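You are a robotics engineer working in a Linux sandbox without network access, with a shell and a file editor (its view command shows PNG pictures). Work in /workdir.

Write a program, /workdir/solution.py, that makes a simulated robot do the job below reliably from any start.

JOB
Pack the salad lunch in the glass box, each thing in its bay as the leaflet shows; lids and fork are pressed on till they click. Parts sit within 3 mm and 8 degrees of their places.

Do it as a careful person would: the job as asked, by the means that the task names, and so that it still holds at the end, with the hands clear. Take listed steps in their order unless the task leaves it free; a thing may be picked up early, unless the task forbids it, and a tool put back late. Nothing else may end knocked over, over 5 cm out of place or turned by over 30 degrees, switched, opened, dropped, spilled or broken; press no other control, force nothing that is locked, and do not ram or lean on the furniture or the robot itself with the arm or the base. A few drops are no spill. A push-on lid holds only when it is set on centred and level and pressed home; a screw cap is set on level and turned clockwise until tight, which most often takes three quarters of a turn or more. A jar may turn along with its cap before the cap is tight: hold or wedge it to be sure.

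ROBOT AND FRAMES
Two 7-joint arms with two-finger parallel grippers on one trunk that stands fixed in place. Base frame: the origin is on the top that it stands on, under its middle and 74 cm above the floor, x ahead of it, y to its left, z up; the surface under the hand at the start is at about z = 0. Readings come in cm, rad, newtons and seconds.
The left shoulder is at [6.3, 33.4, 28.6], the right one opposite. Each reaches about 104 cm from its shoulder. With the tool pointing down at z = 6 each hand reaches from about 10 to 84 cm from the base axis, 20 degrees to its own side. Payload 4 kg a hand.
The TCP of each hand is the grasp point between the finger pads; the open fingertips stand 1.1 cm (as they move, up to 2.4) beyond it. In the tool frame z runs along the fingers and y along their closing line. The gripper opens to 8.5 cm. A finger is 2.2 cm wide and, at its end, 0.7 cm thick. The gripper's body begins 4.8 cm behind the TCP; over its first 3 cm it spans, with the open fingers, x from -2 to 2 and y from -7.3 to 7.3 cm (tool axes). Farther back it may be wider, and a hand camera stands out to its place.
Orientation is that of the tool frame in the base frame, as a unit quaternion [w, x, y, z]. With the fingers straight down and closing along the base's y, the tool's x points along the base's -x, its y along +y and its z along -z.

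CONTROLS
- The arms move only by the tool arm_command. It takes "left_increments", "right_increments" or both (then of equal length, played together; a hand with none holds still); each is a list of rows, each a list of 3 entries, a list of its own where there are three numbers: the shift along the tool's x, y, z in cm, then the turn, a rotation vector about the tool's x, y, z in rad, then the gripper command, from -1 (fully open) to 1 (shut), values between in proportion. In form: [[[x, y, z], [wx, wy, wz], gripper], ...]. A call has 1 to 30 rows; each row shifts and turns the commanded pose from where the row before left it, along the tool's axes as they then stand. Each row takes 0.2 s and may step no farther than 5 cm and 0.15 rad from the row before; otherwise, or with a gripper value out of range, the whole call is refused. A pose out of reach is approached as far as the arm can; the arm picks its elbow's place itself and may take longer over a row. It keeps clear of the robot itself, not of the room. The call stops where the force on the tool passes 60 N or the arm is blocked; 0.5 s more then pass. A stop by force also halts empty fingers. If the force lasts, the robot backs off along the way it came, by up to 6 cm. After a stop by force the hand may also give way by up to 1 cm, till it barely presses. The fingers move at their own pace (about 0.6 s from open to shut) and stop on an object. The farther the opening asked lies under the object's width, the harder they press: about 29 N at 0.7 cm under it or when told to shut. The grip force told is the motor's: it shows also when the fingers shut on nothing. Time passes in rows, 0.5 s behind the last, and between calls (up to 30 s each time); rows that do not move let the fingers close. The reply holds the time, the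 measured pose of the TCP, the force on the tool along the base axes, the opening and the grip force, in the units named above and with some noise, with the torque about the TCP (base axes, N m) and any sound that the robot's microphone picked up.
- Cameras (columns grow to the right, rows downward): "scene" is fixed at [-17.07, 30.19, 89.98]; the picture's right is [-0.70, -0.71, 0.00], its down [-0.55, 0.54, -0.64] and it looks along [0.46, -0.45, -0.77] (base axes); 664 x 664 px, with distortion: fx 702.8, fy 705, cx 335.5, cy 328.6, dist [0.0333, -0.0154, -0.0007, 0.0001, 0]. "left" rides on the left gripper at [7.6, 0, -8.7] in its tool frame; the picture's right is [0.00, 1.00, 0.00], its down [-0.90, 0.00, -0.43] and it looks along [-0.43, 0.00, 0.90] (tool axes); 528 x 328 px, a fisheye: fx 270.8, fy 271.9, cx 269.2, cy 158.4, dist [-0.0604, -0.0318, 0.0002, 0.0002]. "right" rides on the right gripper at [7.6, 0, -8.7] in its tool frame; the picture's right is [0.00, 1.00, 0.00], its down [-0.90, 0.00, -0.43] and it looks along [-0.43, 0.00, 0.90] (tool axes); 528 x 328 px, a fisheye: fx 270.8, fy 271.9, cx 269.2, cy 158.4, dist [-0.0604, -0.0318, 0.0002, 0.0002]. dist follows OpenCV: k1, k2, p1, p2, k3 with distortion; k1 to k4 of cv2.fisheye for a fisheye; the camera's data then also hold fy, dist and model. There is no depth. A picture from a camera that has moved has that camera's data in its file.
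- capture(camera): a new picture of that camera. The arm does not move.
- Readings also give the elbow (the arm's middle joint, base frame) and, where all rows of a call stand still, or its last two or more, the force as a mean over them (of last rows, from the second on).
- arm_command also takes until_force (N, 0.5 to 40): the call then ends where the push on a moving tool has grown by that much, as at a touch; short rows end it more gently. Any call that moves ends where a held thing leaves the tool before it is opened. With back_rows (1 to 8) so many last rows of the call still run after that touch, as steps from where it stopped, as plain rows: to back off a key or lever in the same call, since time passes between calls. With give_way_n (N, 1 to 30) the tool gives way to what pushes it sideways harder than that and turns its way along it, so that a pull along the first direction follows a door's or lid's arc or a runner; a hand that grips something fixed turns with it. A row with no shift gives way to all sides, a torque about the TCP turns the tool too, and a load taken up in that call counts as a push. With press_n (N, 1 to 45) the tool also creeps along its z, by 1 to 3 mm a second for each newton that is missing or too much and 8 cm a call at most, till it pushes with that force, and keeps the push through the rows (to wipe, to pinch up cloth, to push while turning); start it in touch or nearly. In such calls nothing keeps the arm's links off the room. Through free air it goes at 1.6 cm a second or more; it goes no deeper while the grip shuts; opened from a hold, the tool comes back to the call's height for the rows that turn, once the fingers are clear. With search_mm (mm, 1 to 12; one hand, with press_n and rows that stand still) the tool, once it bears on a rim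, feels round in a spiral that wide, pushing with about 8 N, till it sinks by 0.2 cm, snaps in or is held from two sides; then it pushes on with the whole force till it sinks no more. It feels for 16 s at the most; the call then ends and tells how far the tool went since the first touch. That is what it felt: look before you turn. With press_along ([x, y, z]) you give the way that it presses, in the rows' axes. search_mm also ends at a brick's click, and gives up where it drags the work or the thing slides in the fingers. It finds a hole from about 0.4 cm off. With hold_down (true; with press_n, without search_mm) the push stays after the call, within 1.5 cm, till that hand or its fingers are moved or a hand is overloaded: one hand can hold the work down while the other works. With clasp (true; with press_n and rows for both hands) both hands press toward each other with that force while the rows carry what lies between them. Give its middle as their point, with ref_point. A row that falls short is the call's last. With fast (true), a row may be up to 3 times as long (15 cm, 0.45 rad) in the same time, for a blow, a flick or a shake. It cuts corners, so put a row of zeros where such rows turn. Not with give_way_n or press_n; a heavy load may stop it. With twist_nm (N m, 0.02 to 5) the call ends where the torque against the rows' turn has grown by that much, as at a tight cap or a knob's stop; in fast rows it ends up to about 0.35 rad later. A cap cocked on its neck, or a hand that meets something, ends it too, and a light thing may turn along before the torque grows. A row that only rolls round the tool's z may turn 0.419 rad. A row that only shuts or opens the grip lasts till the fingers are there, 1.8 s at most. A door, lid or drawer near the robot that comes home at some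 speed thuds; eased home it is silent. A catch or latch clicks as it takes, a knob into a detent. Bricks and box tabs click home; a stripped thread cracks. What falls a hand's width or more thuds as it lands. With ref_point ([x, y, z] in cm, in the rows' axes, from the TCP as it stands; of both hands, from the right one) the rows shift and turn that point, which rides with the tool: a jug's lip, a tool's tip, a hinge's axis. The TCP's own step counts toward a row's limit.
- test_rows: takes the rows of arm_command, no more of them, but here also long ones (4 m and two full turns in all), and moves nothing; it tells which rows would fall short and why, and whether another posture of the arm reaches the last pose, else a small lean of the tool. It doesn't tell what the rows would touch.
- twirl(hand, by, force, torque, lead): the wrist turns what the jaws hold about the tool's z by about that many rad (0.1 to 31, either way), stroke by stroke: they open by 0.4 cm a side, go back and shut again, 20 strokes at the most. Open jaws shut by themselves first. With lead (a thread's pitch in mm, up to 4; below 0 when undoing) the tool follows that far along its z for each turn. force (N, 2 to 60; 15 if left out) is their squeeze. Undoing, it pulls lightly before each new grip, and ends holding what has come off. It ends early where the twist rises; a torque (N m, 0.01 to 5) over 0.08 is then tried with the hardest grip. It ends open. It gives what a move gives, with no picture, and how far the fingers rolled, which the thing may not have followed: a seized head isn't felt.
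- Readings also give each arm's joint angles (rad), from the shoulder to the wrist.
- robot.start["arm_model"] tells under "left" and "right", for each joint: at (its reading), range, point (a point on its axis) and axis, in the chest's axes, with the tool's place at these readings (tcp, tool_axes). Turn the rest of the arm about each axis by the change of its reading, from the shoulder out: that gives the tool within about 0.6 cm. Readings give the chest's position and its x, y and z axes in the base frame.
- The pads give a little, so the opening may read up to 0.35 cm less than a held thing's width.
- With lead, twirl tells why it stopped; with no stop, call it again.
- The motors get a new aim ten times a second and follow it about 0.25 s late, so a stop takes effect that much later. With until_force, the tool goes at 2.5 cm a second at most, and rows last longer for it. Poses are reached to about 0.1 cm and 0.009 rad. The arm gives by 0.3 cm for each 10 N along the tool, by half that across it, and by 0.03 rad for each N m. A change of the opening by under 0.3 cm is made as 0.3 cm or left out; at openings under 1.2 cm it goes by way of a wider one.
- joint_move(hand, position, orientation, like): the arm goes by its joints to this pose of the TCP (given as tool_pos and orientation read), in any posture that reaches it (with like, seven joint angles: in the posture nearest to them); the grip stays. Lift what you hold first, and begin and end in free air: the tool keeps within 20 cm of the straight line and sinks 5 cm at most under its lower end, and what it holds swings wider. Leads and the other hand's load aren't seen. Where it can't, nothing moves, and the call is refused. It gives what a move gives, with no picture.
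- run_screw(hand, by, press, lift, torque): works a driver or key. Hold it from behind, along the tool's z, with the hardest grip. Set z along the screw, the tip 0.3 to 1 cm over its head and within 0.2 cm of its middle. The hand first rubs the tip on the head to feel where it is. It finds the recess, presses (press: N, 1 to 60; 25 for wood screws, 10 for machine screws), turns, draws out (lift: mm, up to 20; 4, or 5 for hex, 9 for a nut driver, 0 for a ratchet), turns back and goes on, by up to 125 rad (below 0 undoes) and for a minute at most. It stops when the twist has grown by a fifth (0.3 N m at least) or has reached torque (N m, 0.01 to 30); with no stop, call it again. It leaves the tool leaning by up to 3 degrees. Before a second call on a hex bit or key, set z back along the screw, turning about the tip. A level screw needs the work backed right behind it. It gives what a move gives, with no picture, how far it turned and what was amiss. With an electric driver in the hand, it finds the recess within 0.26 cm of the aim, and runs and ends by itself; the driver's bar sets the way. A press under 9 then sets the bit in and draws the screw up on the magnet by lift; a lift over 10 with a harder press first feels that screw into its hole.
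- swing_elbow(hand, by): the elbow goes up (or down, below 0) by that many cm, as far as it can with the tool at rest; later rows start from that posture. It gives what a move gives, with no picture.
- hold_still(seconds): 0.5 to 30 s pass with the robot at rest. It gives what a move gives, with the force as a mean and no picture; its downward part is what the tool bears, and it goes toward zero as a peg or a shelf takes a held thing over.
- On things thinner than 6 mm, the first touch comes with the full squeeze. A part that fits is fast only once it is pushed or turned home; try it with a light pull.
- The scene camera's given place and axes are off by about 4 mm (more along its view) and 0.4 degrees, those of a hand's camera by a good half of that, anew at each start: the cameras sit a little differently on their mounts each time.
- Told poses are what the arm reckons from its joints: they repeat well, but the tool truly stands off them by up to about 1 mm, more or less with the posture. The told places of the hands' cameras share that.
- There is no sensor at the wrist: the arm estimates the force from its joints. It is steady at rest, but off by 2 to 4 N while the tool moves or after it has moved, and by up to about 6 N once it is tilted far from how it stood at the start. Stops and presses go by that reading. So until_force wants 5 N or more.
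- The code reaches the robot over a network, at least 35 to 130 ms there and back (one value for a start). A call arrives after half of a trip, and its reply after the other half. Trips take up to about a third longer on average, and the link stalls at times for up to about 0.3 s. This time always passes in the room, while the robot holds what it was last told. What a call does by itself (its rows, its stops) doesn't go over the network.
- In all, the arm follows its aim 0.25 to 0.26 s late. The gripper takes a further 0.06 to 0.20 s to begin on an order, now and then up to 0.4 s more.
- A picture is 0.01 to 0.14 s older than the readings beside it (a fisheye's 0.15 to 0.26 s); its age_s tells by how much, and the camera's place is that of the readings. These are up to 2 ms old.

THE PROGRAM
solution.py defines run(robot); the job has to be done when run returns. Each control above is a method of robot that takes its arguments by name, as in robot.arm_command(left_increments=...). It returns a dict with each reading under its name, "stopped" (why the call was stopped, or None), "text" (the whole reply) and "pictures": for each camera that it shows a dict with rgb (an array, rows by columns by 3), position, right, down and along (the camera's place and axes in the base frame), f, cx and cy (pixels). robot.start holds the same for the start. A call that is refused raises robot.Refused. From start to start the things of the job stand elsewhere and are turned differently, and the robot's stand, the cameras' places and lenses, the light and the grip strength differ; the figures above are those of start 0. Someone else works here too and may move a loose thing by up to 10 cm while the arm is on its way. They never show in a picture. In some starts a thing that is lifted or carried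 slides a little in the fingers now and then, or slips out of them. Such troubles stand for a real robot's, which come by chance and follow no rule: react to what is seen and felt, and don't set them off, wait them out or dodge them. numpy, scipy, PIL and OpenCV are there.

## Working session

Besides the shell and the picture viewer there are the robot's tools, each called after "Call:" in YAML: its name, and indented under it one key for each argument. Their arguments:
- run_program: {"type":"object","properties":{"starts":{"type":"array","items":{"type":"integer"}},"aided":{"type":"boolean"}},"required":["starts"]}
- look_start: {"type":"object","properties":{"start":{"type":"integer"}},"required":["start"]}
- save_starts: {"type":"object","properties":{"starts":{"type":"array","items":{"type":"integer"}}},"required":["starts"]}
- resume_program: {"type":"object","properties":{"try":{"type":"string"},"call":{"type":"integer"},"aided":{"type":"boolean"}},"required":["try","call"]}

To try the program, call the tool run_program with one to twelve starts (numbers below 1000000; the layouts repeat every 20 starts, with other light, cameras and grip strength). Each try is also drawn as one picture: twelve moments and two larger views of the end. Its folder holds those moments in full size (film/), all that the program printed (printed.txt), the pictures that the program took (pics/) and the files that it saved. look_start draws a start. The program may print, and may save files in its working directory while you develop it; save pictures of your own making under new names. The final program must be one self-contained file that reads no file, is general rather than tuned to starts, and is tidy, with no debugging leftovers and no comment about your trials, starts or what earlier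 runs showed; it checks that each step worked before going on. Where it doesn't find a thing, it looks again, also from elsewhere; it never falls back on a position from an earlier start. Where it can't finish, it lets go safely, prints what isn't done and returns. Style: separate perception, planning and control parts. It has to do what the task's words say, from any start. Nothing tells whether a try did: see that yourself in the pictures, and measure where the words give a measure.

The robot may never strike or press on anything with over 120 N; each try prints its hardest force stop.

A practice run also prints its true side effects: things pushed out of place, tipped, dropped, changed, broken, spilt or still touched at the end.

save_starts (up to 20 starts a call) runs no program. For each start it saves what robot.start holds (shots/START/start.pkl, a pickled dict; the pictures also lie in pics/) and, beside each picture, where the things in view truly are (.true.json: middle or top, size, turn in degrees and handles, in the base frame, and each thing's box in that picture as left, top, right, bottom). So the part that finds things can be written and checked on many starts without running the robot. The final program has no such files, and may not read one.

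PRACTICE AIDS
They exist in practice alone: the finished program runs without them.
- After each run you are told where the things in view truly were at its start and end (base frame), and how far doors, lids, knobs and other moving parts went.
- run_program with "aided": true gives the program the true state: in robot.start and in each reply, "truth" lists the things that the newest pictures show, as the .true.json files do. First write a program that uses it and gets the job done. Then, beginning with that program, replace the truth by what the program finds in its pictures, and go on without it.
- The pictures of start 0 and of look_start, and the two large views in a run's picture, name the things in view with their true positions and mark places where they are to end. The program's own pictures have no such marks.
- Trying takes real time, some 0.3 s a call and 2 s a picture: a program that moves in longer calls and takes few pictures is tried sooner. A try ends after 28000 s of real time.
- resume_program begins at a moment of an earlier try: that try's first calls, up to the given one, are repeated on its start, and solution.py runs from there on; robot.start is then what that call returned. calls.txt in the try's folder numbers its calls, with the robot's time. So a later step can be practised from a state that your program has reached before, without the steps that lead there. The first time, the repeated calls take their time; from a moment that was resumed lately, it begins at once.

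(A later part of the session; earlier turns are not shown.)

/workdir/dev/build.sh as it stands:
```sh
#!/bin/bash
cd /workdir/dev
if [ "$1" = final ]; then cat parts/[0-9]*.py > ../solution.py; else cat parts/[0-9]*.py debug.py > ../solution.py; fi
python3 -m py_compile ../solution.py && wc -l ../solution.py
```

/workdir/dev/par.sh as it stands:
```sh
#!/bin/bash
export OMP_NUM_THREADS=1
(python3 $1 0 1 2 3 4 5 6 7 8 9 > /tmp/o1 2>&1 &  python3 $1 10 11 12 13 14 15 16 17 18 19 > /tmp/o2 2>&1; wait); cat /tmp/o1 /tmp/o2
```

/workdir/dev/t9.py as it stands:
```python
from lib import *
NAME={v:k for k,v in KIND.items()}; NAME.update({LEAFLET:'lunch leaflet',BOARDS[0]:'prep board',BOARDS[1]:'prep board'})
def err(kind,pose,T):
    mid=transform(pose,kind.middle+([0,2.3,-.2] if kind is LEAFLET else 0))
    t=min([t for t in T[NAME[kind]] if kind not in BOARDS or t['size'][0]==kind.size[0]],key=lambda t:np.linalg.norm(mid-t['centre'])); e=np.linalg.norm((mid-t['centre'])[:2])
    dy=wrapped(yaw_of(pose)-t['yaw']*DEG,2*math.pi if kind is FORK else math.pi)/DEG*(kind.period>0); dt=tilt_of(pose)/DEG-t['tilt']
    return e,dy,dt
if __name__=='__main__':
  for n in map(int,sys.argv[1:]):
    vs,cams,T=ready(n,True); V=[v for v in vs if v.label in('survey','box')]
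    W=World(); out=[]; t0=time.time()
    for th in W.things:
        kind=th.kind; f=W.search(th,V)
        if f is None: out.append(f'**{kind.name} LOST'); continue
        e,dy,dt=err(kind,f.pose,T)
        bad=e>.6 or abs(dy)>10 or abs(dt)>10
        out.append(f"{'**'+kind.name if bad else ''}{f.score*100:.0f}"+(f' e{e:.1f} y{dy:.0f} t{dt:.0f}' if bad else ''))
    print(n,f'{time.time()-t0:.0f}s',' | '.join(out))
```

```bash
cd /workdir/dev; cat parts/20_views.py parts/22_fit.py parts/23_search.py
```

```text
# =============================================================================================
# Perception: pictures and colours
# =============================================================================================

DARK_LEVEL = 5

# How much a pixel looks like each material. The measures are logarithms of colour ratios, taken
# against the table top: green to red, green to blue, and a hue that shadows leave unchanged.
MATERIALS = {
    "green": lambda gr, gb, hue: ramp(hue, 0.24, 0.48) * ramp(gr, 0.10, 0.22),
    "leaf": lambda gr, gb, hue: ramp(gb + 0.5 * gr, 0.2, 0.65) * ramp(gr, -0.06, 0.04),
    "board": lambda gr, gb, hue: ramp(hue, 0.06, 0.17),
    "yolk": lambda gr, gb, hue: ramp(gb, 0.25, 0.8) * ramp(-gr, -0.02, 0.08) * ramp(hue, -0.08, 0.06),
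    "red": lambda gr, gb, hue: ramp(-hue, 0.04, 0.22),
    "pale": lambda gr, gb, hue: ramp(-abs(hue - 0.02), -0.17, -0.08),
    "glass": lambda gr, gb, hue: np.ones_like(hue),
}


class Camera:
    """What has been learnt about a hand's camera: how it sits on its mount and what white is."""

    def __init__(self):
        self.offset = np.zeros(6)
        self.white = np.ones(3, np.float32)

    def balance(self, views):
        """Take the bare table top, which fills most of these views, as white."""
        x, y = np.meshgrid(np.arange(4, 50.0), np.arange(-55, 56.0))
        table = np.stack([x, y, 0 * x], -1).reshape(-1, 3)
        colours = np.vstack([view.sample(view.smooth, view.project(table[view.shows(table)])[None])[0]
                             for view in views]) + DARK_LEVEL
        colours = colours[(colours.max(1) < 250) & (colours.min(1) > 40)]
        ratios = np.log(colours / colours[:, 1:2])
        typical = np.median(ratios, 0)
        for width in (0.12, 0.08, 0.05):
            typical = np.median(ratios[abs(ratios - typical).max(1) < width], 0)
        self.white = np.exp(typical).astype(np.float32)


class View:
    """One picture of a hand's fisheye camera."""

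    def __init__(self, picture, camera, tool, opening, covers=()):
        self.covers = list(covers)
        self.rgb, self.camera, self.tool, self.opening = picture["rgb"], camera, tool, opening
        u, _, vt = np.linalg.svd(np.array([picture[axis] for axis in ("right", "down", "along")]).T)
        self.told = frame(picture["position"], u @ vt)
        self.focal = np.array([picture["f"], picture["fy"]])
        self.centre = np.array([picture["cx"], picture["cy"]]) - 0.5
        self.lens = np.r_[np.asarray(picture["dist"])[3::-1], 1.0]
        self.smooth = cv2.GaussianBlur(self.rgb.astype(np.float32), (0, 0), 0.7)
        self.layers = {}
        self.clear = self.clear_of_hand()

    @property
    def pose(self):
        return nudged(self.told, self.camera.offset)

    @property
    def eye(self):
        return self.pose[:3, 3]

    def project(self, points):
        """The pixels of points in the base frame."""
        pose = self.pose
        local = (points - pose[:3, 3]) @ pose[:3, :3]
        radius = np.hypot(local[..., 0], local[..., 1]) + 1e-9
        angle = np.minimum(np.arctan2(radius, local[..., 2]), 1.25)
        bent = angle * np.polyval(self.lens, angle ** 2)
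        return local[..., :2] * (bent / radius)[..., None] * self.focal + self.centre

    def clear_of_hand(self):
        """The pixels that the lens covers and the gripper leaves free."""
        rows, columns = self.rgb.shape[:2]
        mask = np.zeros((rows, columns), np.uint8)
        cv2.circle(mask, np.rint(self.centre).astype(int), int(0.88 * self.focal[0]), 1, -1)
        mask[:3], mask[-3:] = 0, 0
        for part in gripper_parts(self.opening):
            outline = cv2.convexHull(np.rint(self.project(transform(self.tool, part))).astype(np.int32))
            cv2.fillConvexPoly(mask, outline, 0)
            cv2.polylines(mask, [outline], True, 0, 5)
        return mask

    @staticmethod
    def sample(image, pixels):
        pixels = pixels.astype(np.float32)
        return cv2.remap(image, pixels[..., 0], pixels[..., 1], cv2.INTER_LINEAR,
                         borderMode=cv2.BORDER_REPLICATE)

    def shows(self, points):
        """Which points fall on clear pixels."""
        pixels = np.rint(self.project(points)).astype(int)
        rows, columns = self.clear.shape
        return self.clear[pixels[..., 1].clip(0, rows - 1), pixels[..., 0].clip(0, columns - 1)] > 0

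    def hue_at(self, points):
        colour = self.sample(self.smooth, self.project(points)[None])[0].mean(0)
        red, green, blue = (colour + DARK_LEVEL) / self.camera.white
        return math.log(green / red) + 0.38 * math.log(green / blue)

    def layer(self, material):
        """Per pixel: brightness, two colour differences, and the likeness to a material."""
        if material not in self.layers:
            red, green, blue = cv2.split((self.smooth + DARK_LEVEL) / self.camera.white)
            gr, gb = (cv2.GaussianBlur(np.log(green / other), (0, 0), 0.6) for other in (red, blue))
            likeness = MATERIALS[material](gr, gb, gr + 0.38 * gb)
            self.layers[material] = cv2.merge([(red + 2 * green + blue) / 4, 2 * (green - red),
                                               0.8 * (green - blue), likeness.astype(np.float32)])
        return self.layers[material]


# =============================================================================================
# Perception: fitting a thing's outline to the edges in pictures
# =============================================================================================

PROFILE_STEP = 0.5
Edges = namedtuple("Edges", "points slopes offsets strengths")
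Fit = namedtuple("Fit", "pose score count")
Cover = namedtuple("Cover", "solid material")


def outline(patch, pose, view):
    """Points round a patch as a view sees it, each with its pixel and the outward direction there."""
    camera, corners = view.pose, transform(pose, patch.corners)
    local = (corners - camera[:3, 3]) @ camera[:3, :3]
    turned_away = patch.facing and patch.facing * unit(camera[:3, 3] - corners[0]) @ pose[:3, 2] < 0.2
    if turned_away or local[:, 2].min() < 1:
        return None
    order = cv2.convexHull((local[:, :2] / local[:, 2:]).astype(np.float32), returnPoints=False)[:, 0]
    ring = corners[np.append(order, order[0])]
    lengths = np.linalg.norm(np.diff(view.project(ring), axis=0), axis=1)
    shares = np.r_[0, np.cumsum(lengths ** 0.8)]
    count = int(np.clip(lengths.sum() / 3.5, 16, 100))
    at = np.interp((np.arange(count) + 0.5) / count * shares[-1], shares, np.arange(len(ring)))
    index = at.astype(int)
    along = ring[index + 1] - ring[index]
    points = ring[index] + (at - index)[:, None] * along
    pixels, *moved = view.project(points + 0.01 * np.vstack([np.zeros(3), np.eye(3)])[:, None])
    jacobian = (np.stack(moved, -1) - pixels[..., None]) / 0.01
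    tangents = unit(np.einsum("nij,nj->ni", jacobian, unit(along)))
    normals = np.c_[tangents[:, 1], -tangents[:, 0]]
    return points, pixels, normals, np.einsum("ni,nij->nj", normals, jacobian)


def find_edges(patch, pose, view, covers, reach):
    """For the points in sight on a patch's outline, the best edge within so many pixels."""
    found = outline(patch, pose, view)
    if found is None:
        return None
    visible, eye = view.shows(found[0]), view.eye
    for cover in covers + view.covers:
        visible &= ~cover.solid.hides(eye, found[0], behind=cover.material == patch.material)
    if not visible.any():
        return None
    points, pixels, normals, slopes = (values[visible] for values in found)
    steps = np.arange(-reach - 2, reach + 2.1, PROFILE_STEP)
    profiles = view.sample(view.layer(patch.material), pixels[:, None] + steps[:, None] * normals[:, None])
    change = np.linalg.norm(profiles[:, 5:-3, :3] - profiles[:, 3:-5, :3], axis=-1)
    contrast = change / (profiles[:, :, 0].mean(1, keepdims=True) + 10)
    inside, outside = profiles[:, :-8, 3], profiles[:, 8:, 3]
    if patch.material in ("pale", "glass"):
        gate = inside
    else:
        gate = ramp(np.maximum(inside, profiles[:, 2:-6, 3]) - outside, 0.08, 0.4)
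    steps, rows = steps[4:-4], np.arange(len(points))
    peaks = (change[:, 1:-1] >= change[:, :-2]) & (change[:, 1:-1] >= change[:, 2:])
    strength = (ramp(contrast, 0.012, 0.05) * gate)[:, 1:-1] * peaks
    merit = strength * np.sqrt(contrast[:, 1:-1]) * np.exp(-0.7 * (steps[1:-1] / reach) ** 2)
    best = merit.argmax(1)
    before, peak, after = (change[rows, best + k] for k in range(3))
    fine = np.clip(0.5 * (before - after) / (before - 2 * peak + after - 1e-9), -1, 1)
    return Edges(points, slopes, steps[best + 1] + fine * PROFILE_STEP, strength[rows, best])


def edges_of(patches, pose, view, covers, reach):
    found = [find_edges(patch, pose, view, covers, reach) for patch in patches]
    return [edges for edges in found if edges is not None]


def sensitivity(edges, pivot):
    """How many pixels each edge point moves for a small shift and turn in the pivot's axes."""
    turning = np.cross(edges.points - pivot[:3, 3], edges.slopes)
    return np.hstack([edges.slopes @ pivot[:3, :3], turning @ pivot[:3, :3]])


def robust_step(matrix, offsets, strengths, so_far, spread, reach):
    """The step that best meets the edges, ignoring stray ones, while the sum keeps near the spread."""
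    prior, step = np.diag((0.6 / np.asarray(spread)) ** 2), np.zeros(len(so_far))
    for scale in np.array([4.0, 2.0, 1.0, 1.0]) * max(0.5, reach / 5):
        weighted = matrix.T * (strengths / (1 + ((matrix @ step - offsets) / scale) ** 2))
        step = np.linalg.solve(weighted @ matrix + prior, weighted @ offsets - prior @ so_far)
    return step


def covers_near(covers, kind, pose, views):
    """The covers that lie near a line of sight to a thing."""
    middle, radius = transform(pose, kind.middle), np.linalg.norm(kind.size) / 2 + 4
    sight = np.vstack([middle + np.arange(-9, 40, 3)[:, None] * unit(view.eye - middle) for view in views])
    return [cover for cover in covers if cover.solid.distance(sight).min() < radius]


def fit(kind, pose, views, covers, spread, reaches=(7, 5, 3, 2, 2), pivot=None):
    """Move a thing onto its edges. The spread tells how far it may go along the pivot's axes."""
    pivot = frame(transform(pose, kind.middle)) if pivot is None else pivot
    relative, total = inverse(pivot) @ pose, np.zeros(6)
    for reach in reaches:
        found = [edges for view in views for edges in edges_of(kind.patches_at(pose), pose, view, covers, reach)]
        if not found:
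            return Fit(pose, 0.0, 0)
        edges = Edges(*map(np.concatenate, zip(*found)))
        matrix = sensitivity(edges, frame(transform(pivot, total[:3]), pivot[:3, :3]))
        step = robust_step(matrix, edges.offsets, edges.strengths, total, spread, reach)
        total += step
        pose = nudged(pivot, total) @ relative
    met = edges.strengths * np.exp(-((matrix @ step - edges.offsets) / 1.1) ** 2)
    return Fit(pose, float(met.sum() / (len(met) + 12)), len(met))


def calibrate(camera, box_pose, views, covers):
    """Find how a camera sits on its mount from views all round the box. Returns the box's fit."""
    pivot, total = box_pose, np.zeros(12)
    spread = np.r_[2, 2, 1e-3, 1e-4, 1e-4, 0.1, [0.25] * 3, [0.004] * 3]
    for reach in (9, 7, 5, 3, 2, 2):
        box_pose, camera.offset = nudged(pivot, total[:6]), total[6:].copy()
        found = [(edges, view) for view in views for edges in edges_of(BOX.patches, box_pose, view, covers, reach)]
        matrix = np.vstack([np.hstack([sensitivity(edges, box_pose), -sensitivity(edges, view.pose)])
                            for edges, view in found])
        edges = Edges(*map(np.concatenate, zip(*(edges for edges, _ in found))))
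        total += robust_step(matrix, edges.offsets, edges.strengths, total, spread, reach)
    camera.offset = total[6:].copy()
    return fit(BOX, nudged(pivot, total[:6]), views, covers, spread[:6], (2,))


# =============================================================================================
# Perception: finding things
# =============================================================================================

CELL = 0.5
CELLS = np.stack(np.meshgrid(np.arange(-8, 62, CELL), np.arange(-66, 66, CELL), 0.0, indexing="ij"), -1)[:, :, 0]
IN_REACH = (np.linalg.norm(CELLS, axis=-1) < 72) & (abs(CELLS[..., 1]) < 58) & (CELLS[..., 0] > -5)
POT_DISC = cv2.getStructuringElement(cv2.MORPH_ELLIPSE, (13, 13))
GOOD_FIT, POOR_FIT, WELL_SEEN = 0.42, 0.25, 30
STILL = np.array([0.15, 0.15, 1e-3, 1e-4, 1e-4, 0.015])
RESTING = np.array([3, 3, 1e-3, 1e-4, 1e-4, 0.5])
FALLEN = np.array([3, 3, 0.05, 1e-4, 1e-4, 0.5])
LOOSE = np.array([3, 3, 1.0, 0.35, 0.35, 0.5])


def marks_on_cells(view, material, cells):
    """How much each cell looks like a material. Pale things are small, bright or creamy spots."""
    layer = view.sample(view.layer(material), view.project(cells))
    if material != "pale":
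        return layer[..., 3]
    brightness = np.log(layer[..., 0])
    creaminess = cv2.GaussianBlur(layer[..., 2] / layer[..., 0], (0, 0), 1)
    brighter, creamier = (cv2.morphologyEx(each, cv2.MORPH_TOPHAT, POT_DISC) for each in (brightness, creaminess))
    return layer[..., 3] * np.maximum(ramp(brighter, 0.05, 0.2), ramp(creamier, 0.03, 0.1))


def evidence(material, height, views, covers):
    """Per cell of the table: how much it looks like the material, and how well it has been seen."""
    cells, total, weight = CELLS + UP * height, np.zeros(CELLS.shape[:2]), np.zeros(CELLS.shape[:2])
    for view in views:
        steepness = unit(view.eye - cells)[..., 2]
        seen = view.shows(cells) & (steepness > 0.55)
        for cover in covers + view.covers:
            seen[seen] = ~cover.solid.hides(view.eye, cells[seen], behind=True)
        weight += seen * steepness ** 6
        total += seen * steepness ** 6 * marks_on_cells(view, material, cells)
    return total / (weight + 1e-6), np.minimum(weight / 0.1, 1)


def stencil(marks, yaw):
    """A thing's marks as seen from above, and the band round them, both on cells."""
    radius = int(max(abs(mark[:, :2]).max() for mark in marks) * 1.45 / CELL) + 7
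    inside = np.zeros((2 * radius + 1,) * 2, np.uint8)
    for mark in marks:
        cells = (mark @ about_z(yaw).T)[:, 1::-1] / CELL + radius
        cv2.fillConvexPoly(inside, cv2.convexHull(np.rint(cells * 16).astype(np.int32)), 1, shift=4)
    distance = cv2.distanceTransform(1 - inside, cv2.DIST_L2, 5) * CELL
    band = (distance > 1.2) & (distance < 2.6)
    return inside / inside.sum(), band / band.sum()


def candidates(kind, views, covers, count):
    """The places (x, y, yaw) at which the views look most like a thing of this kind."""
    marks = [patch.corners for patch in kind.patches if patch.material == kind.material]
    height = np.vstack(marks)[:, 2].mean() + (0 if kind in FIXTURES else 0.6)
    likeness, seen = evidence(kind.material, height, views, covers)
    yaws = np.arange(0, kind.period, min(1.0 / kind.size[0], 0.3)) if kind.period else [0.0]
    if kind is LEAFLET:
        yaws = [yaw for yaw in yaws if math.sin(yaw) < -0.8]
    scores = np.array([cv2.filter2D(seen * (likeness - 0.2), -1, inside) - 1.2 * cv2.filter2D(seen * likeness, -1, band)
                       for inside, band in (stencil(marks, yaw) for yaw in yaws)])
    best, found = scores.max(0) * IN_REACH, []
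    while len(found) < count and best.max() > 0.02:
        cell = np.unravel_index(best.argmax(), best.shape)
        found.append((*CELLS[cell][:2], yaws[scores[:, cell[0], cell[1]].argmax()]))
        best[np.linalg.norm(CELLS - CELLS[cell], axis=-1) < 3] = 0
    return found


def best_views(views, point, count):
    """The nearest and steepest of the views that show a point."""
    showing = [view for view in views if view.shows(point)]
    return sorted(showing, key=lambda view: np.linalg.norm(view.eye - point) / unit(view.eye - point)[2] ** 2)[:count]


def settle(kind, x, y, yaw, supports, views, covers):
    """The best fit near a place, out of all the ways in which the thing may lie there."""
    views = best_views(views, np.array([x, y, 2.0]), 4)
    if not views:
        return Fit(level(x, y, 0, yaw), 0.0, 0)
    covers = covers_near(covers, kind, level(x, y, 0), views)

    def best(starts, spread):
        spread = spread * (1, 1, 1, 0.02 if kind is FORK else 1, 1, 1)
        for keep in (3, 1):
            fits = [fit(kind, pose, views, covers, spread,
                        pivot=frame(transform(pose, kind.middle), about_z(yaw_of(pose)))) for pose in starts]
            fits.sort(key=lambda found: -found.score)
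            starts = [found.pose for found in fits[:keep]]
        return fits[0]

    flat = best([kind.resting(x, y, z, about_z(yaw + turn)) for z in supports for turn in kind.turns], RESTING)
    if kind in FIXTURES:
        return flat
    options = [(flat, 0.0)]
    if flat.score < 0.85:
        leans = [rotation((0.35, 0.7)[way % 2] * about_z(way * 36 * DEG)[:, 0]) for way in range(10)]
        starts = [kind.resting(x, y, min(supports), lean @ about_z(yaw + turn))
                  for lean in leans for turn in kind.turns[:4] if kind.size[0] < 8]
        tilted = best([flat.pose, *starts], LOOSE)
        tilted = best([tilted.pose @ level(0, 0, 0, turn) for turn in kind.turns], LOOSE)
        marked = len(supports) > 1 and tilt_of(tilted.pose) * kind.size[0] > 0.65
        sunk = transform(tilted.pose, kind.hull)[:, 2].min() < min(supports) - 0.35
        options.append((tilted, -0.3 if sunk else -0.04 if marked else -0.15))
    if flat.score < 0.7 and kind.falls:
        starts = [kind.resting(x, y, z, about_z(yaw + turn) @ fall) for fall in kind.falls
                  for z in supports for turn in np.arange(12) * 30 * DEG]
        options.append((best(starts, FALLEN), -0.05))
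    return max(options, key=lambda option: option[0].score + option[1])[0]


def taper(pose, view):
    """By how much the radius of a lying pot grows with each cm along its axis, going by its sides."""
    middle, axis = transform(pose, BACON.middle), pose[:3, 2]
    across = unit(np.cross(axis, view.eye - middle))
    along, slopes = np.linspace(-1.3, 1.3, 27), np.linspace(-0.2, 0.2, 21)
    radii = np.arange(1.65, 2.45, 0.035)[:, None] + slopes[:, None, None] * along
    found = []
    for side in (-1, 1):
        pixels = view.project(middle + along[:, None] * axis + side * radii[..., None] * across)
        lines = np.array([view.sample(view.layer("glass"), each).mean(1)[:, :3] for each in pixels])
        found.append(slopes[((lines[:, 2:] - lines[:, :-2]) ** 2).sum((1, 2)).argmax()])
    return np.mean(found)


def right_way_round(kind, pose, views):
    """Settle what the outline leaves open: the lettuce has its core toward -y, a pot widens upward."""
    middle = transform(pose, kind.middle)
    views = [view for view in views if view.shows(middle)]
    if kind is LETTUCE:
        rim, core = (transform(pose, oval_outline(2.6, 0.8, 3.8, steps=12) + (0, y, 0)) for y in (1.2, -1.0))
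        if sum(view.hue_at(rim) - view.hue_at(core) for view in views) < 0:
            return pose @ level(0, 0, 0, math.pi)
    if kind in POTS and has_fallen(pose) and sum(np.clip(taper(pose, view), -0.06, 0.06) for view in views) < 0:
        return fit(kind, frame(middle) @ level(0, 0, 0, math.pi) @ frame(-middle) @ pose, views, [], FALLEN).pose
    return pose


def share_in_sight(kind, pose, views, covers):
    """How much of a thing's outline is not hidden behind others."""
    views = best_views(views, transform(pose, kind.middle), 4)
    seen, whole = (fit(kind, pose, views, each, STILL, (2,)).count for each in (covers, []))
    return seen / max(whole, 1)


def centred(kind, held, planned):
    """How a thing sits in the tool frame once the pads have squared it up between them."""
    middle = transform(held, kind.middle)
    pitch = rotation_vector(held[:3, :3] @ planned[:3, :3].T)[1]
    axes = about_y(pitch) @ planned[:3, :3]
    return frame(middle * (1, 0, 1) - axes @ kind.middle, axes)
```

```bash
cd /workdir/dev; cat parts/25_world.py parts/41_paths.py; ./build.sh; (time ./par.sh t11.py) 2>&1 | tail -30
```

```text
class Thing:
    """A thing on the table, with its pose as last seen (None while it is not found)."""

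    def __init__(self, kind):
        self.kind, self.pose, self.origin = kind, None, None
        self.handled = self.packed = self.clicked = False
        self.mistakes = []

    @property
    def middle(self):
        return transform(self.pose, self.kind.middle)

    def solids(self):
        return [solid.placed(self.pose) for solid in self.kind.solids]

    def covers(self):
        if self.kind is BOX:
            return [Cover(block(2.4, 10.4, 0, 0.15, x=x).placed(self.pose), "green") for x in (-7.6, 7.6)]
        return [] if self.kind in BOARDS else [Cover(solid, self.kind.material) for solid in self.solids()]


class World:
    """What is known about the things on the table. They are listed in the order of their search."""

    def __init__(self):
        kinds = [LEAFLET, BOX_LID, BOX, *BOARDS[::-1], LONG_DIVIDER, SHORT_DIVIDER, SHORT_DIVIDER,
                 POT_LID, POT_LID, LETTUCE, FORK, BACON, EGG, DRESSING]
        self.things = [Thing(kind) for kind in kinds]
        self.box, self.rails = self.one(BOX), []

    def one(self, kind):
        return next(thing for thing in self.things if thing.kind is kind)

    def known(self, without=None):
        return [thing for thing in self.things if thing.pose is not None and thing is not without]

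    def covers(self, without=None):
        robot = MAST + [block(13, 13, 0, 36, 6, *SHOULDERS[side][:2]) for side in SIDES]
        return ([Cover(solid, None) for solid in robot]
                + [cover for thing in self.known(without) for cover in thing.covers()])

    def solids(self, without=None):
        """All that stands up from the table and the boards."""
        return [solid for thing in self.known(without) if thing.kind not in BOARDS
                for solid in thing.solids()] + self.rails

    def floors(self):
        """The table and the boards; these are taken a little larger than they are."""
        return TABLE + [block(*(board.kind.size[:2] + 0.5), 0, BOARD_TOP, 1.2).placed(board.pose)
                        for board in self.known() if board.kind in BOARDS]

    def supports(self, kind, x, y):
        """The heights on which a thing at this place may rest."""
        def outside(thing):
            return (abs(transform(inverse(thing.pose), (x, y, 0))[:2]) - thing.kind.size[:2] / 2).max()

        if kind in FIXTURES:
            return [0.0]
        if self.box.pose is not None and outside(self.box) < 0:
            return HEIGHTS_IN_BOX[kind]
        boards = [outside(board) for board in self.known() if board.kind in BOARDS]
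        nearest, margin = min(boards) if len(boards) == len(BOARDS) else 0.0, kind.size[0] / 2 + 1
        return [0.0] * int(nearest > -margin) + [BOARD_TOP] * int(nearest < margin)

    def put(self, thing, pose):
        """Note a thing's pose. The box keeps the ends that it was given, and takes its contents along."""
        if thing is self.box and thing.pose is not None:
            if pose[:3, 0] @ thing.pose[:3, 0] < 0:
                pose = pose @ level(0, 0, 0, math.pi)
            for packed in (other for other in self.known() if other.packed):
                packed.pose = pose @ inverse(thing.pose) @ packed.pose
        thing.pose = pose

    def search(self, thing, views, count=5):
        """Find a thing anywhere in the views, but not where it was mistaken before."""
        kind, covers, best, best_merit = thing.kind, self.covers(thing), None, 0.0
        if thing is self.box:
            covers = [cover for other in self.known(thing) if not other.packed for cover in other.covers()]
        if kind in BOARDS:
            covers += [Cover(other.solids()[0], "board") for other in self.known(thing) if other.kind in BOARDS]
        for x, y, yaw in candidates(kind, views, covers, count + len(thing.mistakes)):
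            if any(math.dist((x, y), mistake[:2]) < 2 for mistake in thing.mistakes):
                continue
            found = settle(kind, x, y, yaw, self.supports(kind, x, y), views, covers)
            merit = found.score * min(share_in_sight(kind, found.pose, views, covers) + 0.15, 1)
            if found.score > GOOD_FIT and merit > best_merit:
                best, best_merit = found, merit
            if best_merit > 0.65:
                break
        if best:
            self.put(thing, best.pose)
        return best is not None

    def measure(self, thing, views):
        """Measure a thing near its last place. Every view has to agree with the result.

        A thing that the hand has just set down is most likely as it was left.
        """
        kind, covers, (x, y, _) = thing.kind, self.covers(thing), thing.middle
        found = settle(kind, x, y, yaw_of(thing.pose), self.supports(kind, x, y), views, covers)
        if thing.handled:
            as_left = fit(kind, thing.pose, views, covers, RESTING, (5, 3, 2, 2))
            found = as_left if as_left.score > max(found.score - 0.1, GOOD_FIT) else found
        checks = [fit(kind, found.pose, [view], covers, STILL, (2,)) for view in views]
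        if found.score < GOOD_FIT or any(each.count > WELL_SEEN and each.score < POOR_FIT for each in checks):
            return False
        self.put(thing, right_way_round(kind, found.pose, views))
        return True

    def follow(self, thing, views):
        """Correct a thing's pose a little if the views show it well. False if it has gone."""
        views = [view for view in best_views(views, thing.middle, 3) if math.dist(view.eye, thing.middle) < 38]
        if not views:
            return True
        covers = covers_near(self.covers(thing), thing.kind, thing.pose, views)
        found = fit(thing.kind, thing.pose, views, covers, STILL * (2, 2, 1, 1, 1, 2), (5, 3, 2))
        if found.count > WELL_SEEN and found.score > GOOD_FIT:
            self.put(thing, found.pose)
        return found.count < WELL_SEEN or found.score > POOR_FIT


# =============================================================================================
# Planning: ways through the air
# =============================================================================================

HANDY = 56.0
CLUTTER = [block(64, 130, 0, 7, x=28)]
LEAFLET_ZONE = [block(35, 100, 0, 28, x=61)]


def reach_to(side, point):
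    return math.dist(point[:2], SHOULDERS[side][:2])


def postures(side, tool):
    """The postures that reach a tool pose, the easiest first."""
    found = (solve_posture(side, tool, swivel) for swivel in SWIVELS)
    return sorted((posture for posture in found if posture), key=lambda posture: posture.strain)


def arm_solids(side, joints):
    """An arm as an obstacle for the other one."""
    tool, posture = posture_at(side, joints)
    middles = np.vstack([arm_balls(side, posture)[1::2], transform(tool, [(0, 0, -20), (0, 0, -8)])])
    return [Solid(frame(middle), (12, 12, 12), 6) for middle in middles]


def hand_gap(tool, solids):
    return gap(transform(tool, HAND_BALLS[:, :3]), HAND_BALLS[:, 3], solids)


def arm_gap(side, posture, solids):
    return gap(arm_balls(side, posture)[3:], ARM_RADIUS, solids)


def clearances(side, joints, fingers, solids):
    """How far arm, hand and the given points of the tool frame are from each of the solids."""
    tool, posture = posture_at(side, joints)
    arm = arm_balls(side, posture)[3:]
    points = np.vstack([transform(tool, fingers), transform(tool, HAND_BALLS[:, :3]), arm])
    radii = np.r_[np.zeros(len(fingers)), HAND_BALLS[:, 3], np.full(len(arm), ARM_RADIUS)]
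    return np.array([(solid.distance(points) - radii).min() for solid in solids])


def swings_clear(side, start, end, fingers, solids, margins):
    """Whether a move by the joints from one posture to another keeps the margins from the solids."""
    steps = max(3, int(abs(end - start).max() / 0.12))
    return all((clearances(side, start + share * (end - start), fingers, solids) > margins).all()
               for share in np.linspace(0, 1, steps + 1)[1:-1])


def route(side, start, stop, fingers, solids):
    """The stops of a clear way from the joint angles at the start to a last stop, or None."""
    at_ends = np.minimum(*(clearances(side, joints, fingers, solids) for joints in (start, stop.posture.joints)))
    margins = np.minimum(SWING_MARGIN, at_ends - 0.3)
    if swings_clear(side, start, stop.posture.joints, fingers, solids, margins):
        return [stop]
    first = posture_at(side, start)[0]
    for rise in (6, 14, 24):
        over = [shifted(tool, UP * rise) for tool in (first, stop.tool)]
        middle = frame((32, 14 * OUTWARD[side], 18 + rise), tool_axes(math.pi))
        for tools in ([over[0]], [over[1]], over, [middle], [over[0], middle, over[1]]):
            found = [postures(side, tool) for tool in tools]
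            if not all(found):
                continue
            stops = [Stop(tool, ways[0]) for tool, ways in zip(tools, found)] + [stop]
            joints = [start] + [each.posture.joints for each in stops]
            if all(swings_clear(side, a, b, fingers, solids, margins) for a, b in zip(joints, joints[1:])):
                return stops
    return None


def viewing_pose(target, azimuth, slant, distance):
    """The tool pose at which the hand's camera sees the target in the clear part of its picture."""
    axes = tool_axes(azimuth, slant - 17 * DEG)
    camera = target - distance * tool_axes(azimuth, slant)[:, 2]
    return frame(camera - axes @ CAMERA_MOUNT[:3, 3], axes)


def viewpoints(side, target, distance, slants, fingers, solids):
    """For each azimuth from which the hand can look at the target, a stop from which it does."""
    found = {}
    for azimuth, slant in itertools.product(np.arange(-180, 180, 20) * DEG, slants):
        tool = viewing_pose(target, azimuth, slant * DEG, distance)
        for posture in [] if azimuth in found else postures(side, tool)[:2]:
            if azimuth not in found and posture.strain < 0.8 and clearances(
                    side, posture.joints, fingers, solids).min() > SWING_MARGIN + 0.3:
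                found[azimuth] = Stop(tool, posture)
    return found


def next_azimuth(stops, used, joints):
    """The viewpoint that adds most to those used so far, without a needless swing of the arm."""
    def cost(azimuth):
        apart = min((abs(wrapped(azimuth - other)) for other in used), default=math.pi)
        posture = stops[azimuth].posture
        return posture.strain + 0.15 * abs(posture.joints - joints).max() + 3 * max(0, 1.6 - apart)
    return min(stops, key=cost)


def easy_stop(side, tool):
    return Stop(tool, postures(side, tool)[0])


def parking_stop(side):
    return easy_stop(side, frame((16, 63 * OUTWARD[side], 30), tool_axes(-110 * DEG * OUTWARD[side])))


def survey_stop(side, x, y, height):
    """A stop at which the camera looks down from above a point."""
    axes = tool_axes(math.pi, -12 * DEG)
    return easy_stop(side, frame((x, y, height) - axes @ CAMERA_MOUNT[:3, 3], axes))
1802 ../solution.py
0 
1 lettuce chunk[t20] [-0. -0. -0.] y0 t-1
2 lunch box lid[t5] [-0.  -0.1 -0. ] y-0 t0
3 
4 lettuce chunk[t15] [0.  0.  0.1] y-0 t1 | dressing pot[t86] [ 0.1 -0.1  0.1] y0 t-0 ax1.0 | bacon pot[t20] [ 0.  -0.1 -0. ] y-0 t2
5 
6 lettuce chunk[t19] [-0.1  0.   0. ] y0 t-0 | pot lid[t24] [-0.  -0.1  0. ] y0 t0
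7 boiled egg half[t41] [-0.1  0.1  0. ] y-0 t-0
8 lettuce chunk[t19] [-0.   0.   0.1] y-0 t1 | dressing pot[t21] [-0.1 -0.1 -0. ] y0 t0
9 lettuce chunk[t20] [ 0.  -0.1  0. ] y-0 t0 | dressing pot[t27] [0.  0.1 0. ] y-0 t0 | pot lid[t27] [0.1 0.1 0. ] y-0 t0
10 
11 lettuce chunk[t17] [-0.  0. -0.] y1 t-1 | bacon pot[t86] [0.1 0.1 0.1] y-0 t0 ax1.0
12 dressing pot[t23] [-0.1  0.   0.1] y0 t-0
13 
14 dressing pot[t86] [ 0.1 -0.1  0.2] y0 t-0 ax1.0
15 
16 
17 lettuce chunk[t20] [-0.1  0.  -0. ] y1 t-0 | lunch box lid[t4] [0.1 0.1 0. ] y-1 t0
18 lettuce chunk[t16] [-0. -0.  0.] y0 t1 | pot lid[t21] [ 0.  -0.   0.1] y-0 t1
19 boiled egg half[t12] [0.  0.  0.1] y0 t-0 | lunch box lid[t7] [-0.1  0.1  0.1] y0 t-1

real	0m23.475s
user	0m43.379s
sys	0m0.935s
```

Call:
run_program:
  starts: [2,8,9,10,12,13,14,3]
  aided: true

```text
start 2: the program ran to its end; ended at 8 s after 1 calls; force stops 0; side effects: none; picture: runs/020_start2/film.png
truly, at the start (base frame, cm): glass lunch box middle [28.9, 10.5, 3.2], turned -90.0 degrees; long divider middle [33.9, 49.1, 3.6], turned 2.0 degrees; short divider middle [34.1, 43.8, 3.6], turned 2.0 degrees; short divider middle [34.4, 38.5, 3.6], turned 2.0 degrees; lettuce chunk middle [39.4, 27.3, 3.1], turned 83.0 degrees; boiled egg half middle [29.1, 25.9, 2.3], turned -133.0 degrees; dressing pot middle [37.0, -3.7, 2.9], turned 81.0 degrees; bacon pot middle [26.9, -9.2, 2.9], turned -116.0 degrees; pot lid middle [8.4, -16.3, 0.6], turned 154.0 degrees; pot lid middle [28.9, -18.9, 1.8], turned -164.0 degrees; lunch box lid middle [42.9, -26.1, 2.4], turned 92.0 degrees; travel fork middle [23.8, 43.0, 1.7], turned -86.0 degrees; prep board middle [32.4, 38.5, 1.1], turned -88.0 degrees; lunch leaflet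 middle [59.0, 13.9, 13.3], turned -93.0 degrees; prep board middle [32.9, -18.0, 0.6], turned -93.0 degrees
truly, at the end (base frame, cm): glass lunch box middle [28.9, 10.5, 3.2], turned -90.0 degrees; long divider middle [33.9, 49.1, 3.6], turned 2.0 degrees; short divider middle [34.1, 43.8, 3.6], turned 2.0 degrees; short divider middle [34.4, 38.5, 3.6], turned 2.0 degrees; lettuce chunk middle [39.4, 27.3, 3.1], turned 83.0 degrees; boiled egg half middle [29.1, 25.9, 2.3], turned -133.0 degrees; dressing pot middle [37.0, -3.7, 2.9], turned 81.0 degrees; bacon pot middle [26.9, -9.2, 2.9], turned -116.0 degrees; pot lid middle [8.4, -16.3, 0.6], turned 154.0 degrees; pot lid middle [28.9, -18.9, 1.8], turned -164.0 degrees; lunch box lid middle [42.9, -26.1, 2.4], turned 92.0 degrees; travel fork middle [23.8, 43.0, 1.7], turned -86.0 degrees; prep board middle [32.4, 38.5, 1.1], turned -88.0 degrees; lunch leaflet middle [59.0, 13.9, 13.3], turned -93.0 degrees
Giving up, since there is no clear way for the arm. Not packed: long divider, short divider, short divider, lettuce, egg, dressing pot, bacon pot, pot lid, pot lid, box lid, fork.
The left hand stays where it is, since there is no clear way for the arm.

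start 8: the program ran to its end; ended at 980 s after 496 calls; force stops 0; side effects: none; picture: runs/020_start8/film.png
truly, at the start (base frame, cm): glass lunch box middle [23.5, 13.3, 3.2], turned -10.0 degrees; long divider middle [33.9, 48.5, 3.6], turned 0.0 degrees; short divider middle [33.9, 43.2, 3.6], turned 0.0 degrees; short divider middle [33.9, 37.9, 3.6], turned 0.0 degrees; lettuce chunk middle [44.5, 34.1, 2.8], turned -20.0 degrees; boiled egg half middle [29.7, 30.2, 2.3], turned 86.0 degrees; dressing pot middle [42.7, -1.3, 2.3], turned -23.0 degrees; bacon pot middle [31.9, -8.2, 2.9], turned 160.0 degrees; pot lid middle [23.3, -18.3, 1.8], turned -97.0 degrees; pot lid middle [22.7, -28.9, 1.8], turned -93.0 degrees; lunch box lid middle [42.4, -21.6, 2.6], turned -180.0 degrees; travel fork middle [23.5, 42.8, 1.7], turned -88.0 degrees; lunch leaflet middle [58.5, 8.3, 13.3], turned -90.0 degrees; prep board middle [31.9, 38.0, 1.1], turned -90.0 degrees; prep board middle [32.1, -17.8, 0.6], turned -93.0 degrees
truly, at the end (base frame, cm): glass lunch box middle [23.5, 13.4, 3.2], turned -10.0 degrees; long divider middle [23.5, 13.4, 3.1], turned -100.0 degrees; lettuce chunk middle [19.3, 17.2, 2.6], turned -11.0 degrees; boiled egg half middle [18.2, 11.1, 1.8], turned -11.0 degrees; dressing pot middle [28.8, 15.7, 2.4], turned 134.0 degrees; pot lid middle [28.8, 15.7, 3.9], turned -47.0 degrees; lunch box lid middle [23.5, 13.4, 7.1], turned 170.0 degrees; travel fork middle [23.5, 13.4, 8.2], turned -10.0 degrees; prep board middle [31.9, 38.0, 1.1], turned -90.0 degrees
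The lunch is packed.

start 9: the program ran to its end; ended at 87 s after 41 calls; force stops 0; side effects: none; picture: runs/020_start9/film.png
truly, at the start (base frame, cm): glass lunch box middle [29.4, -8.2, 3.2], turned -171.0 degrees; long divider middle [34.4, 28.8, 3.6], turned -2.0 degrees; short divider middle [34.2, 23.5, 3.6], turned -2.0 degrees; short divider middle [34.1, 18.2, 3.6], turned -2.0 degrees; lettuce chunk middle [44.8, 13.3, 2.7], turned -84.0 degrees; boiled egg half middle [23.1, 7.2, 2.3], turned 73.0 degrees; dressing pot middle [23.6, -21.6, 2.4], turned 123.0 degrees; bacon pot middle [23.1, -33.5, 2.9], turned -90.0 degrees; pot lid middle [19.0, -42.2, 1.6], turned 82.0 degrees; pot lid middle [23.1, -49.6, 1.8], turned -90.0 degrees; lunch box lid middle [39.9, -46.4, 2.6], turned -125.0 degrees; travel fork middle [23.8, 23.5, 1.7], turned -90.0 degrees; lunch leaflet middle [59.4, -2.1, 13.3], turned -91.0 degrees; prep board middle [31.9, -38.0, 0.6], turned -90.0 degrees; prep board middle [32.1, 18.4, 1.1], turned -92.0 degrees
truly, at the end (base frame, cm): glass lunch box middle [29.4, -8.2, 3.2], turned -171.0 degrees; long divider middle [34.4, 28.8, 3.6], turned -2.0 degrees; short divider middle [34.2, 23.5, 3.6], turned -2.0 degrees; short divider middle [34.1, 18.2, 3.6], turned -2.0 degrees; lettuce chunk middle [44.8, 13.3, 2.7], turned -84.0 degrees; boiled egg half middle [23.1, 7.2, 2.3], turned 73.0 degrees; dressing pot middle [23.6, -21.6, 2.4], turned 123.0 degrees; bacon pot middle [23.1, -33.5, 2.9], turned -90.0 degrees; pot lid middle [19.0, -42.2, 1.6], turned 82.0 degrees; pot lid middle [23.1, -49.6, 1.8], turned -90.0 degrees; lunch box lid middle [39.9, -46.4, 2.6], turned -125.0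 degrees; travel fork middle [23.8, 23.5, 1.7], turned -90.0 degrees; prep board middle [31.9, -38.0, 0.6], turned -90.0 degrees
Giving up, since a move was refused: it found no way there; nothing moved. Not packed: long divider, short divider, short divider, lettuce, egg, dressing pot, bacon pot, pot lid, pot lid, box lid, fork.

start 10: the program ran to its end; ended at 1007 s after 498 calls; force stops 0; side effects: none; picture: runs/020_start10/film.png
truly, at the start (base frame, cm): glass lunch box middle [32.4, 0.4, 3.2], turned 7.0 degrees; long divider middle [33.9, 38.5, 3.6], turned 0.0 degrees; short divider middle [33.9, 33.2, 3.6], turned 0.0 degrees; short divider middle [33.9, 27.9, 3.6], turned 0.0 degrees; lettuce chunk middle [40.2, 22.7, 3.1], turned -113.0 degrees; boiled egg half middle [26.4, 17.4, 2.3], turned 73.0 degrees; dressing pot middle [23.1, -16.0, 2.9], turned -90.0 degrees; bacon pot middle [43.0, -14.0, 2.9], turned 134.0 degrees; pot lid middle [15.3, -25.3, 0.6], turned -171.0 degrees; pot lid middle [23.1, -39.6, 1.8], turned -90.0 degrees; lunch box lid middle [38.2, -37.7, 2.6], turned -84.0 degrees; travel fork middle [23.0, 24.7, 1.7], turned 177.0 degrees; lunch leaflet middle [59.2, 4.0, 13.3], turned -93.0 degrees; prep board middle [31.9, -28.0, 0.6], turned -90.0 degrees; prep board middle [31.9, 28.0, 1.1], turned -90.0 degrees
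truly, at the end (base frame, cm): glass lunch box middle [32.4, 0.4, 3.2], turned 7.0 degrees; long divider middle [32.4, 0.3, 3.1], turned -83.0 degrees; boiled egg half middle [36.9, 4.2, 1.8], turned -173.0 degrees; bacon pot middle [27.2, 2.9, 2.4], turned 80.0 degrees; pot lid middle [27.2, 2.9, 3.9], turned 29.0 degrees; lunch box lid middle [32.4, 0.4, 7.1], turned 7.0 degrees; travel fork middle [32.4, 0.4, 8.2], turned -173.0 degrees
The lunch is packed.

start 12: the program ran to its end; ended at 724 s after 359 calls; force stops 0; side effects: none; picture: runs/020_start12/film.png
truly, at the start (base frame, cm): glass lunch box middle [22.8, 12.9, 3.2], turned -178.0 degrees; long divider middle [34.8, 47.7, 3.6], turned -2.0 degrees; short divider middle [34.6, 42.4, 3.6], turned -2.0 degrees; short divider middle [34.4, 37.1, 3.6], turned -2.0 degrees; lettuce chunk middle [43.0, 25.7, 3.1], turned 42.0 degrees; boiled egg half middle [24.8, 27.1, 2.3], turned -99.0 degrees; dressing pot middle [40.8, -1.3, 2.3], turned -20.0 degrees; bacon pot middle [22.7, -13.6, 2.9], turned -90.0 degrees; pot lid middle [7.6, -21.6, 0.6], turned 157.0 degrees; pot lid middle [22.7, -29.7, 1.8], turned -90.0 degrees; lunch box lid middle [38.1, -19.3, 2.6], turned 88.0 degrees; travel fork middle [24.2, 42.4, 1.7], turned -90.0 degrees; lunch leaflet middle [60.0, 12.7, 13.3], turned -90.0 degrees; prep board middle [32.4, 37.3, 1.1], turned -92.0 degrees; prep board middle [31.5, -18.1, 0.6], turned -90.0 degrees
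truly, at the end (base frame, cm): glass lunch box middle [22.8, 12.9, 3.2], turned -178.0 degrees; long divider middle [22.8, 12.9, 3.1], turned -87.0 degrees; short divider middle [36.7, 33.3, 1.4], turned 11.0 degrees; short divider middle [27.6, 13.1, 3.1], turned 2.0 degrees; lettuce chunk middle [43.0, 25.7, 3.1], turned 42.0 degrees; boiled egg half middle [24.8, 27.1, 2.3], turned -99.0 degrees; dressing pot middle [40.8, -1.3, 2.3], turned -20.0 degrees; bacon pot middle [22.7, -13.6, 2.9], turned -90.0 degrees; pot lid middle [7.6, -21.6, 0.6], turned 157.0 degrees; pot lid middle [22.7, -29.7, 1.8], turned -90.0 degrees; lunch box lid middle [38.1, -19.3, 2.6], turned 88.0 degrees; travel fork middle [24.2, 42.4, 1.7], turned -90.0 degrees; prep board middle [32.4, 37.3, 1.1], turned -92.0 degrees
Giving up, since the short divider is not where it was. Not packed: short divider, lettuce, egg, dressing pot, bacon pot, pot lid, pot lid, box lid, fork.

start 13: the program ran to its end; ended at 1380 s after 725 calls; force stops 0; side effects: none; picture: runs/020_start13/film.png
truly, at the start (base frame, cm): glass lunch box middle [26.0, -4.4, 3.2], turned 0.0 degrees; long divider middle [28.2, 40.7, 3.6], turned 11.0 degrees; short divider middle [29.2, 35.5, 3.6], turned 11.0 degrees; short divider middle [30.2, 30.3, 3.6], turned 11.0 degrees; lettuce chunk middle [38.6, 20.7, 3.1], turned -51.0 degrees; boiled egg half middle [27.2, 25.4, 2.3], turned 15.0 degrees; dressing pot middle [19.7, -17.8, 2.9], turned -76.0 degrees; bacon pot middle [17.9, -24.5, 2.9], turned -89.0 degrees; pot lid middle [18.0, -32.4, 1.8], turned -89.0 degrees; pot lid middle [18.1, -40.6, 1.8], turned -89.0 degrees; lunch box lid middle [31.5, -28.8, 2.6],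 turned -89.0 degrees; travel fork middle [19.0, 33.1, 1.7], turned -77.0 degrees; lunch leaflet middle [54.2, 2.4, 13.3], turned -89.0 degrees; prep board middle [26.7, -28.9, 0.6], turned -89.0 degrees
truly, at the end (base frame, cm): glass lunch box middle [26.1, -4.3, 3.2], turned 0.0 degrees; long divider middle [26.1, -4.3, 3.1], turned -91.0 degrees; short divider middle [30.9, -4.4, 3.1], turned 0.0 degrees; short divider middle [21.2, -4.3, 3.1], turned -1.0 degrees; lettuce chunk middle [21.2, -1.1, 2.6], turned -1.0 degrees; dressing pot middle [31.0, -1.2, 2.4], turned -8.0 degrees; pot lid middle [31.0, -1.2, 3.9], turned 7.0 degrees; lunch box lid middle [26.1, -4.3, 7.1], turned 180.0 degrees; travel fork middle [27.5, -4.3, 8.2], turned 0.0 degrees
Giving up, since the fork is not where it was. Not packed: fork.

start 14: the program ran to its end; ended at 983 s after 450 calls; force stops 0; side effects: none; picture: runs/020_start14/film.png
truly, at the start (base frame, cm): glass lunch box middle [30.4, 4.5, 3.2], turned 1.0 degrees; long divider middle [28.9, 43.5, 3.6], turned 0.0 degrees; short divider middle [28.9, 38.2, 3.6], turned 0.0 degrees; short divider middle [28.9, 32.9, 3.6], turned 0.0 degrees; lettuce chunk middle [31.7, 19.9, 3.1], turned 124.0 degrees; boiled egg half middle [21.7, 24.6, 2.3], turned -15.0 degrees; dressing pot middle [25.2, -4.9, 2.1], turned 9.0 degrees; bacon pot middle [18.1, -18.5, 2.9], turned -90.0 degrees; pot lid middle [-0.4, -22.3, 0.6], turned 91.0 degrees; pot lid middle [19.0, -29.0, 1.8], turned 157.0 degrees; lunch box lid middle [31.7, -23.0, 2.6], turned -90.0 degrees; travel fork middle [18.5, 37.8, 1.7], turned -88.0 degrees; lunch leaflet middle [53.4, 7.6, 13.3], turned -88.0 degrees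; prep board middle [26.9, -23.0, 0.6], turned -90.0 degrees; prep board middle [26.9, 33.0, 1.1], turned -90.0 degrees
truly, at the end (base frame, cm): glass lunch box middle [30.4, 4.5, 3.2], turned 1.0 degrees; long divider middle [30.4, 4.5, 3.1], turned 91.0 degrees; short divider middle [25.6, 4.4, 3.1], turned 0.0 degrees; short divider middle [35.2, 4.5, 3.1], turned 1.0 degrees; lettuce chunk middle [35.2, 1.4, 2.6], turned 180.0 degrees; boiled egg half middle [35.1, 7.6, 1.8], turned -179.0 degrees; bacon pot middle [25.6, 7.6, 2.4], turned -19.0 degrees; pot lid middle [-0.4, -22.3, 0.6], turned 91.0 degrees; pot lid middle [25.6, 1.2, 3.9], turned 76.0 degrees; lunch box lid middle [31.7, -23.0, 2.6], turned -90.0 degrees; travel fork middle [18.5, 37.8, 1.7], turned -88.0 degrees; prep board middle [26.9, 33.0, 1.1], turned -90.0 degrees
Giving up, since there is no clear way for the arm. Not packed: pot lid, box lid, fork.

start 3: the program ran to its end; ended at 386 s after 173 calls; force stops 0; side effects: none; picture: runs/020_start3/film.png
truly, at the start (base frame, cm): glass lunch box middle [28.4, 4.7, 3.2], turned -162.0 degrees; long divider middle [30.6, 46.3, 3.6], turned -8.0 degrees; short divider middle [29.9, 41.0, 3.6], turned -8.0 degrees; short divider middle [29.2, 35.8, 3.6], turned -8.0 degrees; lettuce chunk middle [37.0, 26.7, 3.1], turned -44.0 degrees; boiled egg half middle [22.8, 23.4, 2.3], turned -3.0 degrees; dressing pot middle [18.1, -11.0, 2.9], turned -90.0 degrees; bacon pot middle [20.0, -26.6, 2.9], turned -1.0 degrees; pot lid middle [8.1, -23.4, 0.6], turned -155.0 degrees; pot lid middle [18.1, -34.6, 1.8], turned -90.0 degrees; lunch box lid middle [31.7, -23.0, 2.6], turned -90.0 degrees; travel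 fork middle [19.5, 42.0, 1.7], turned -95.0 degrees; lunch leaflet middle [54.4, 4.9, 13.3], turned -90.0 degrees; prep board middle [26.9, -23.0, 0.6], turned -90.0 degrees; prep board middle [27.3, 36.1, 1.1], turned -98.0 degrees
truly, at the end (base frame, cm): glass lunch box middle [28.4, 4.7, 3.2], turned -162.0 degrees; long divider middle [31.1, 41.7, 3.6], turned -7.0 degrees; short divider middle [29.9, 40.8, 3.6], turned -8.0 degrees; short divider middle [29.2, 35.8, 3.6], turned -8.0 degrees; lettuce chunk middle [37.0, 26.7, 3.1], turned -44.0 degrees; boiled egg half middle [22.8, 23.4, 2.3], turned -3.0 degrees; dressing pot middle [18.1, -11.0, 2.9], turned -90.0 degrees; bacon pot middle [20.0, -26.6, 2.9], turned -1.0 degrees; pot lid middle [8.1, -23.4, 0.6], turned -155.0 degrees; pot lid middle [18.1, -34.6, 1.8], turned -90.0 degrees; lunch box lid middle [31.7, -23.0, 2.6], turned -90.0 degrees; travel fork middle [19.5, 42.0, 1.7], turned -95.0 degrees; prep board middle [27.3, 36.1, 1.1], turned -98.0 degrees
Giving up, since the long divider cannot be gripped where it is. Not packed: long divider, short divider, short divider, lettuce, egg, dressing pot, bacon pot, pot lid, pot lid, box lid, fork.
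```

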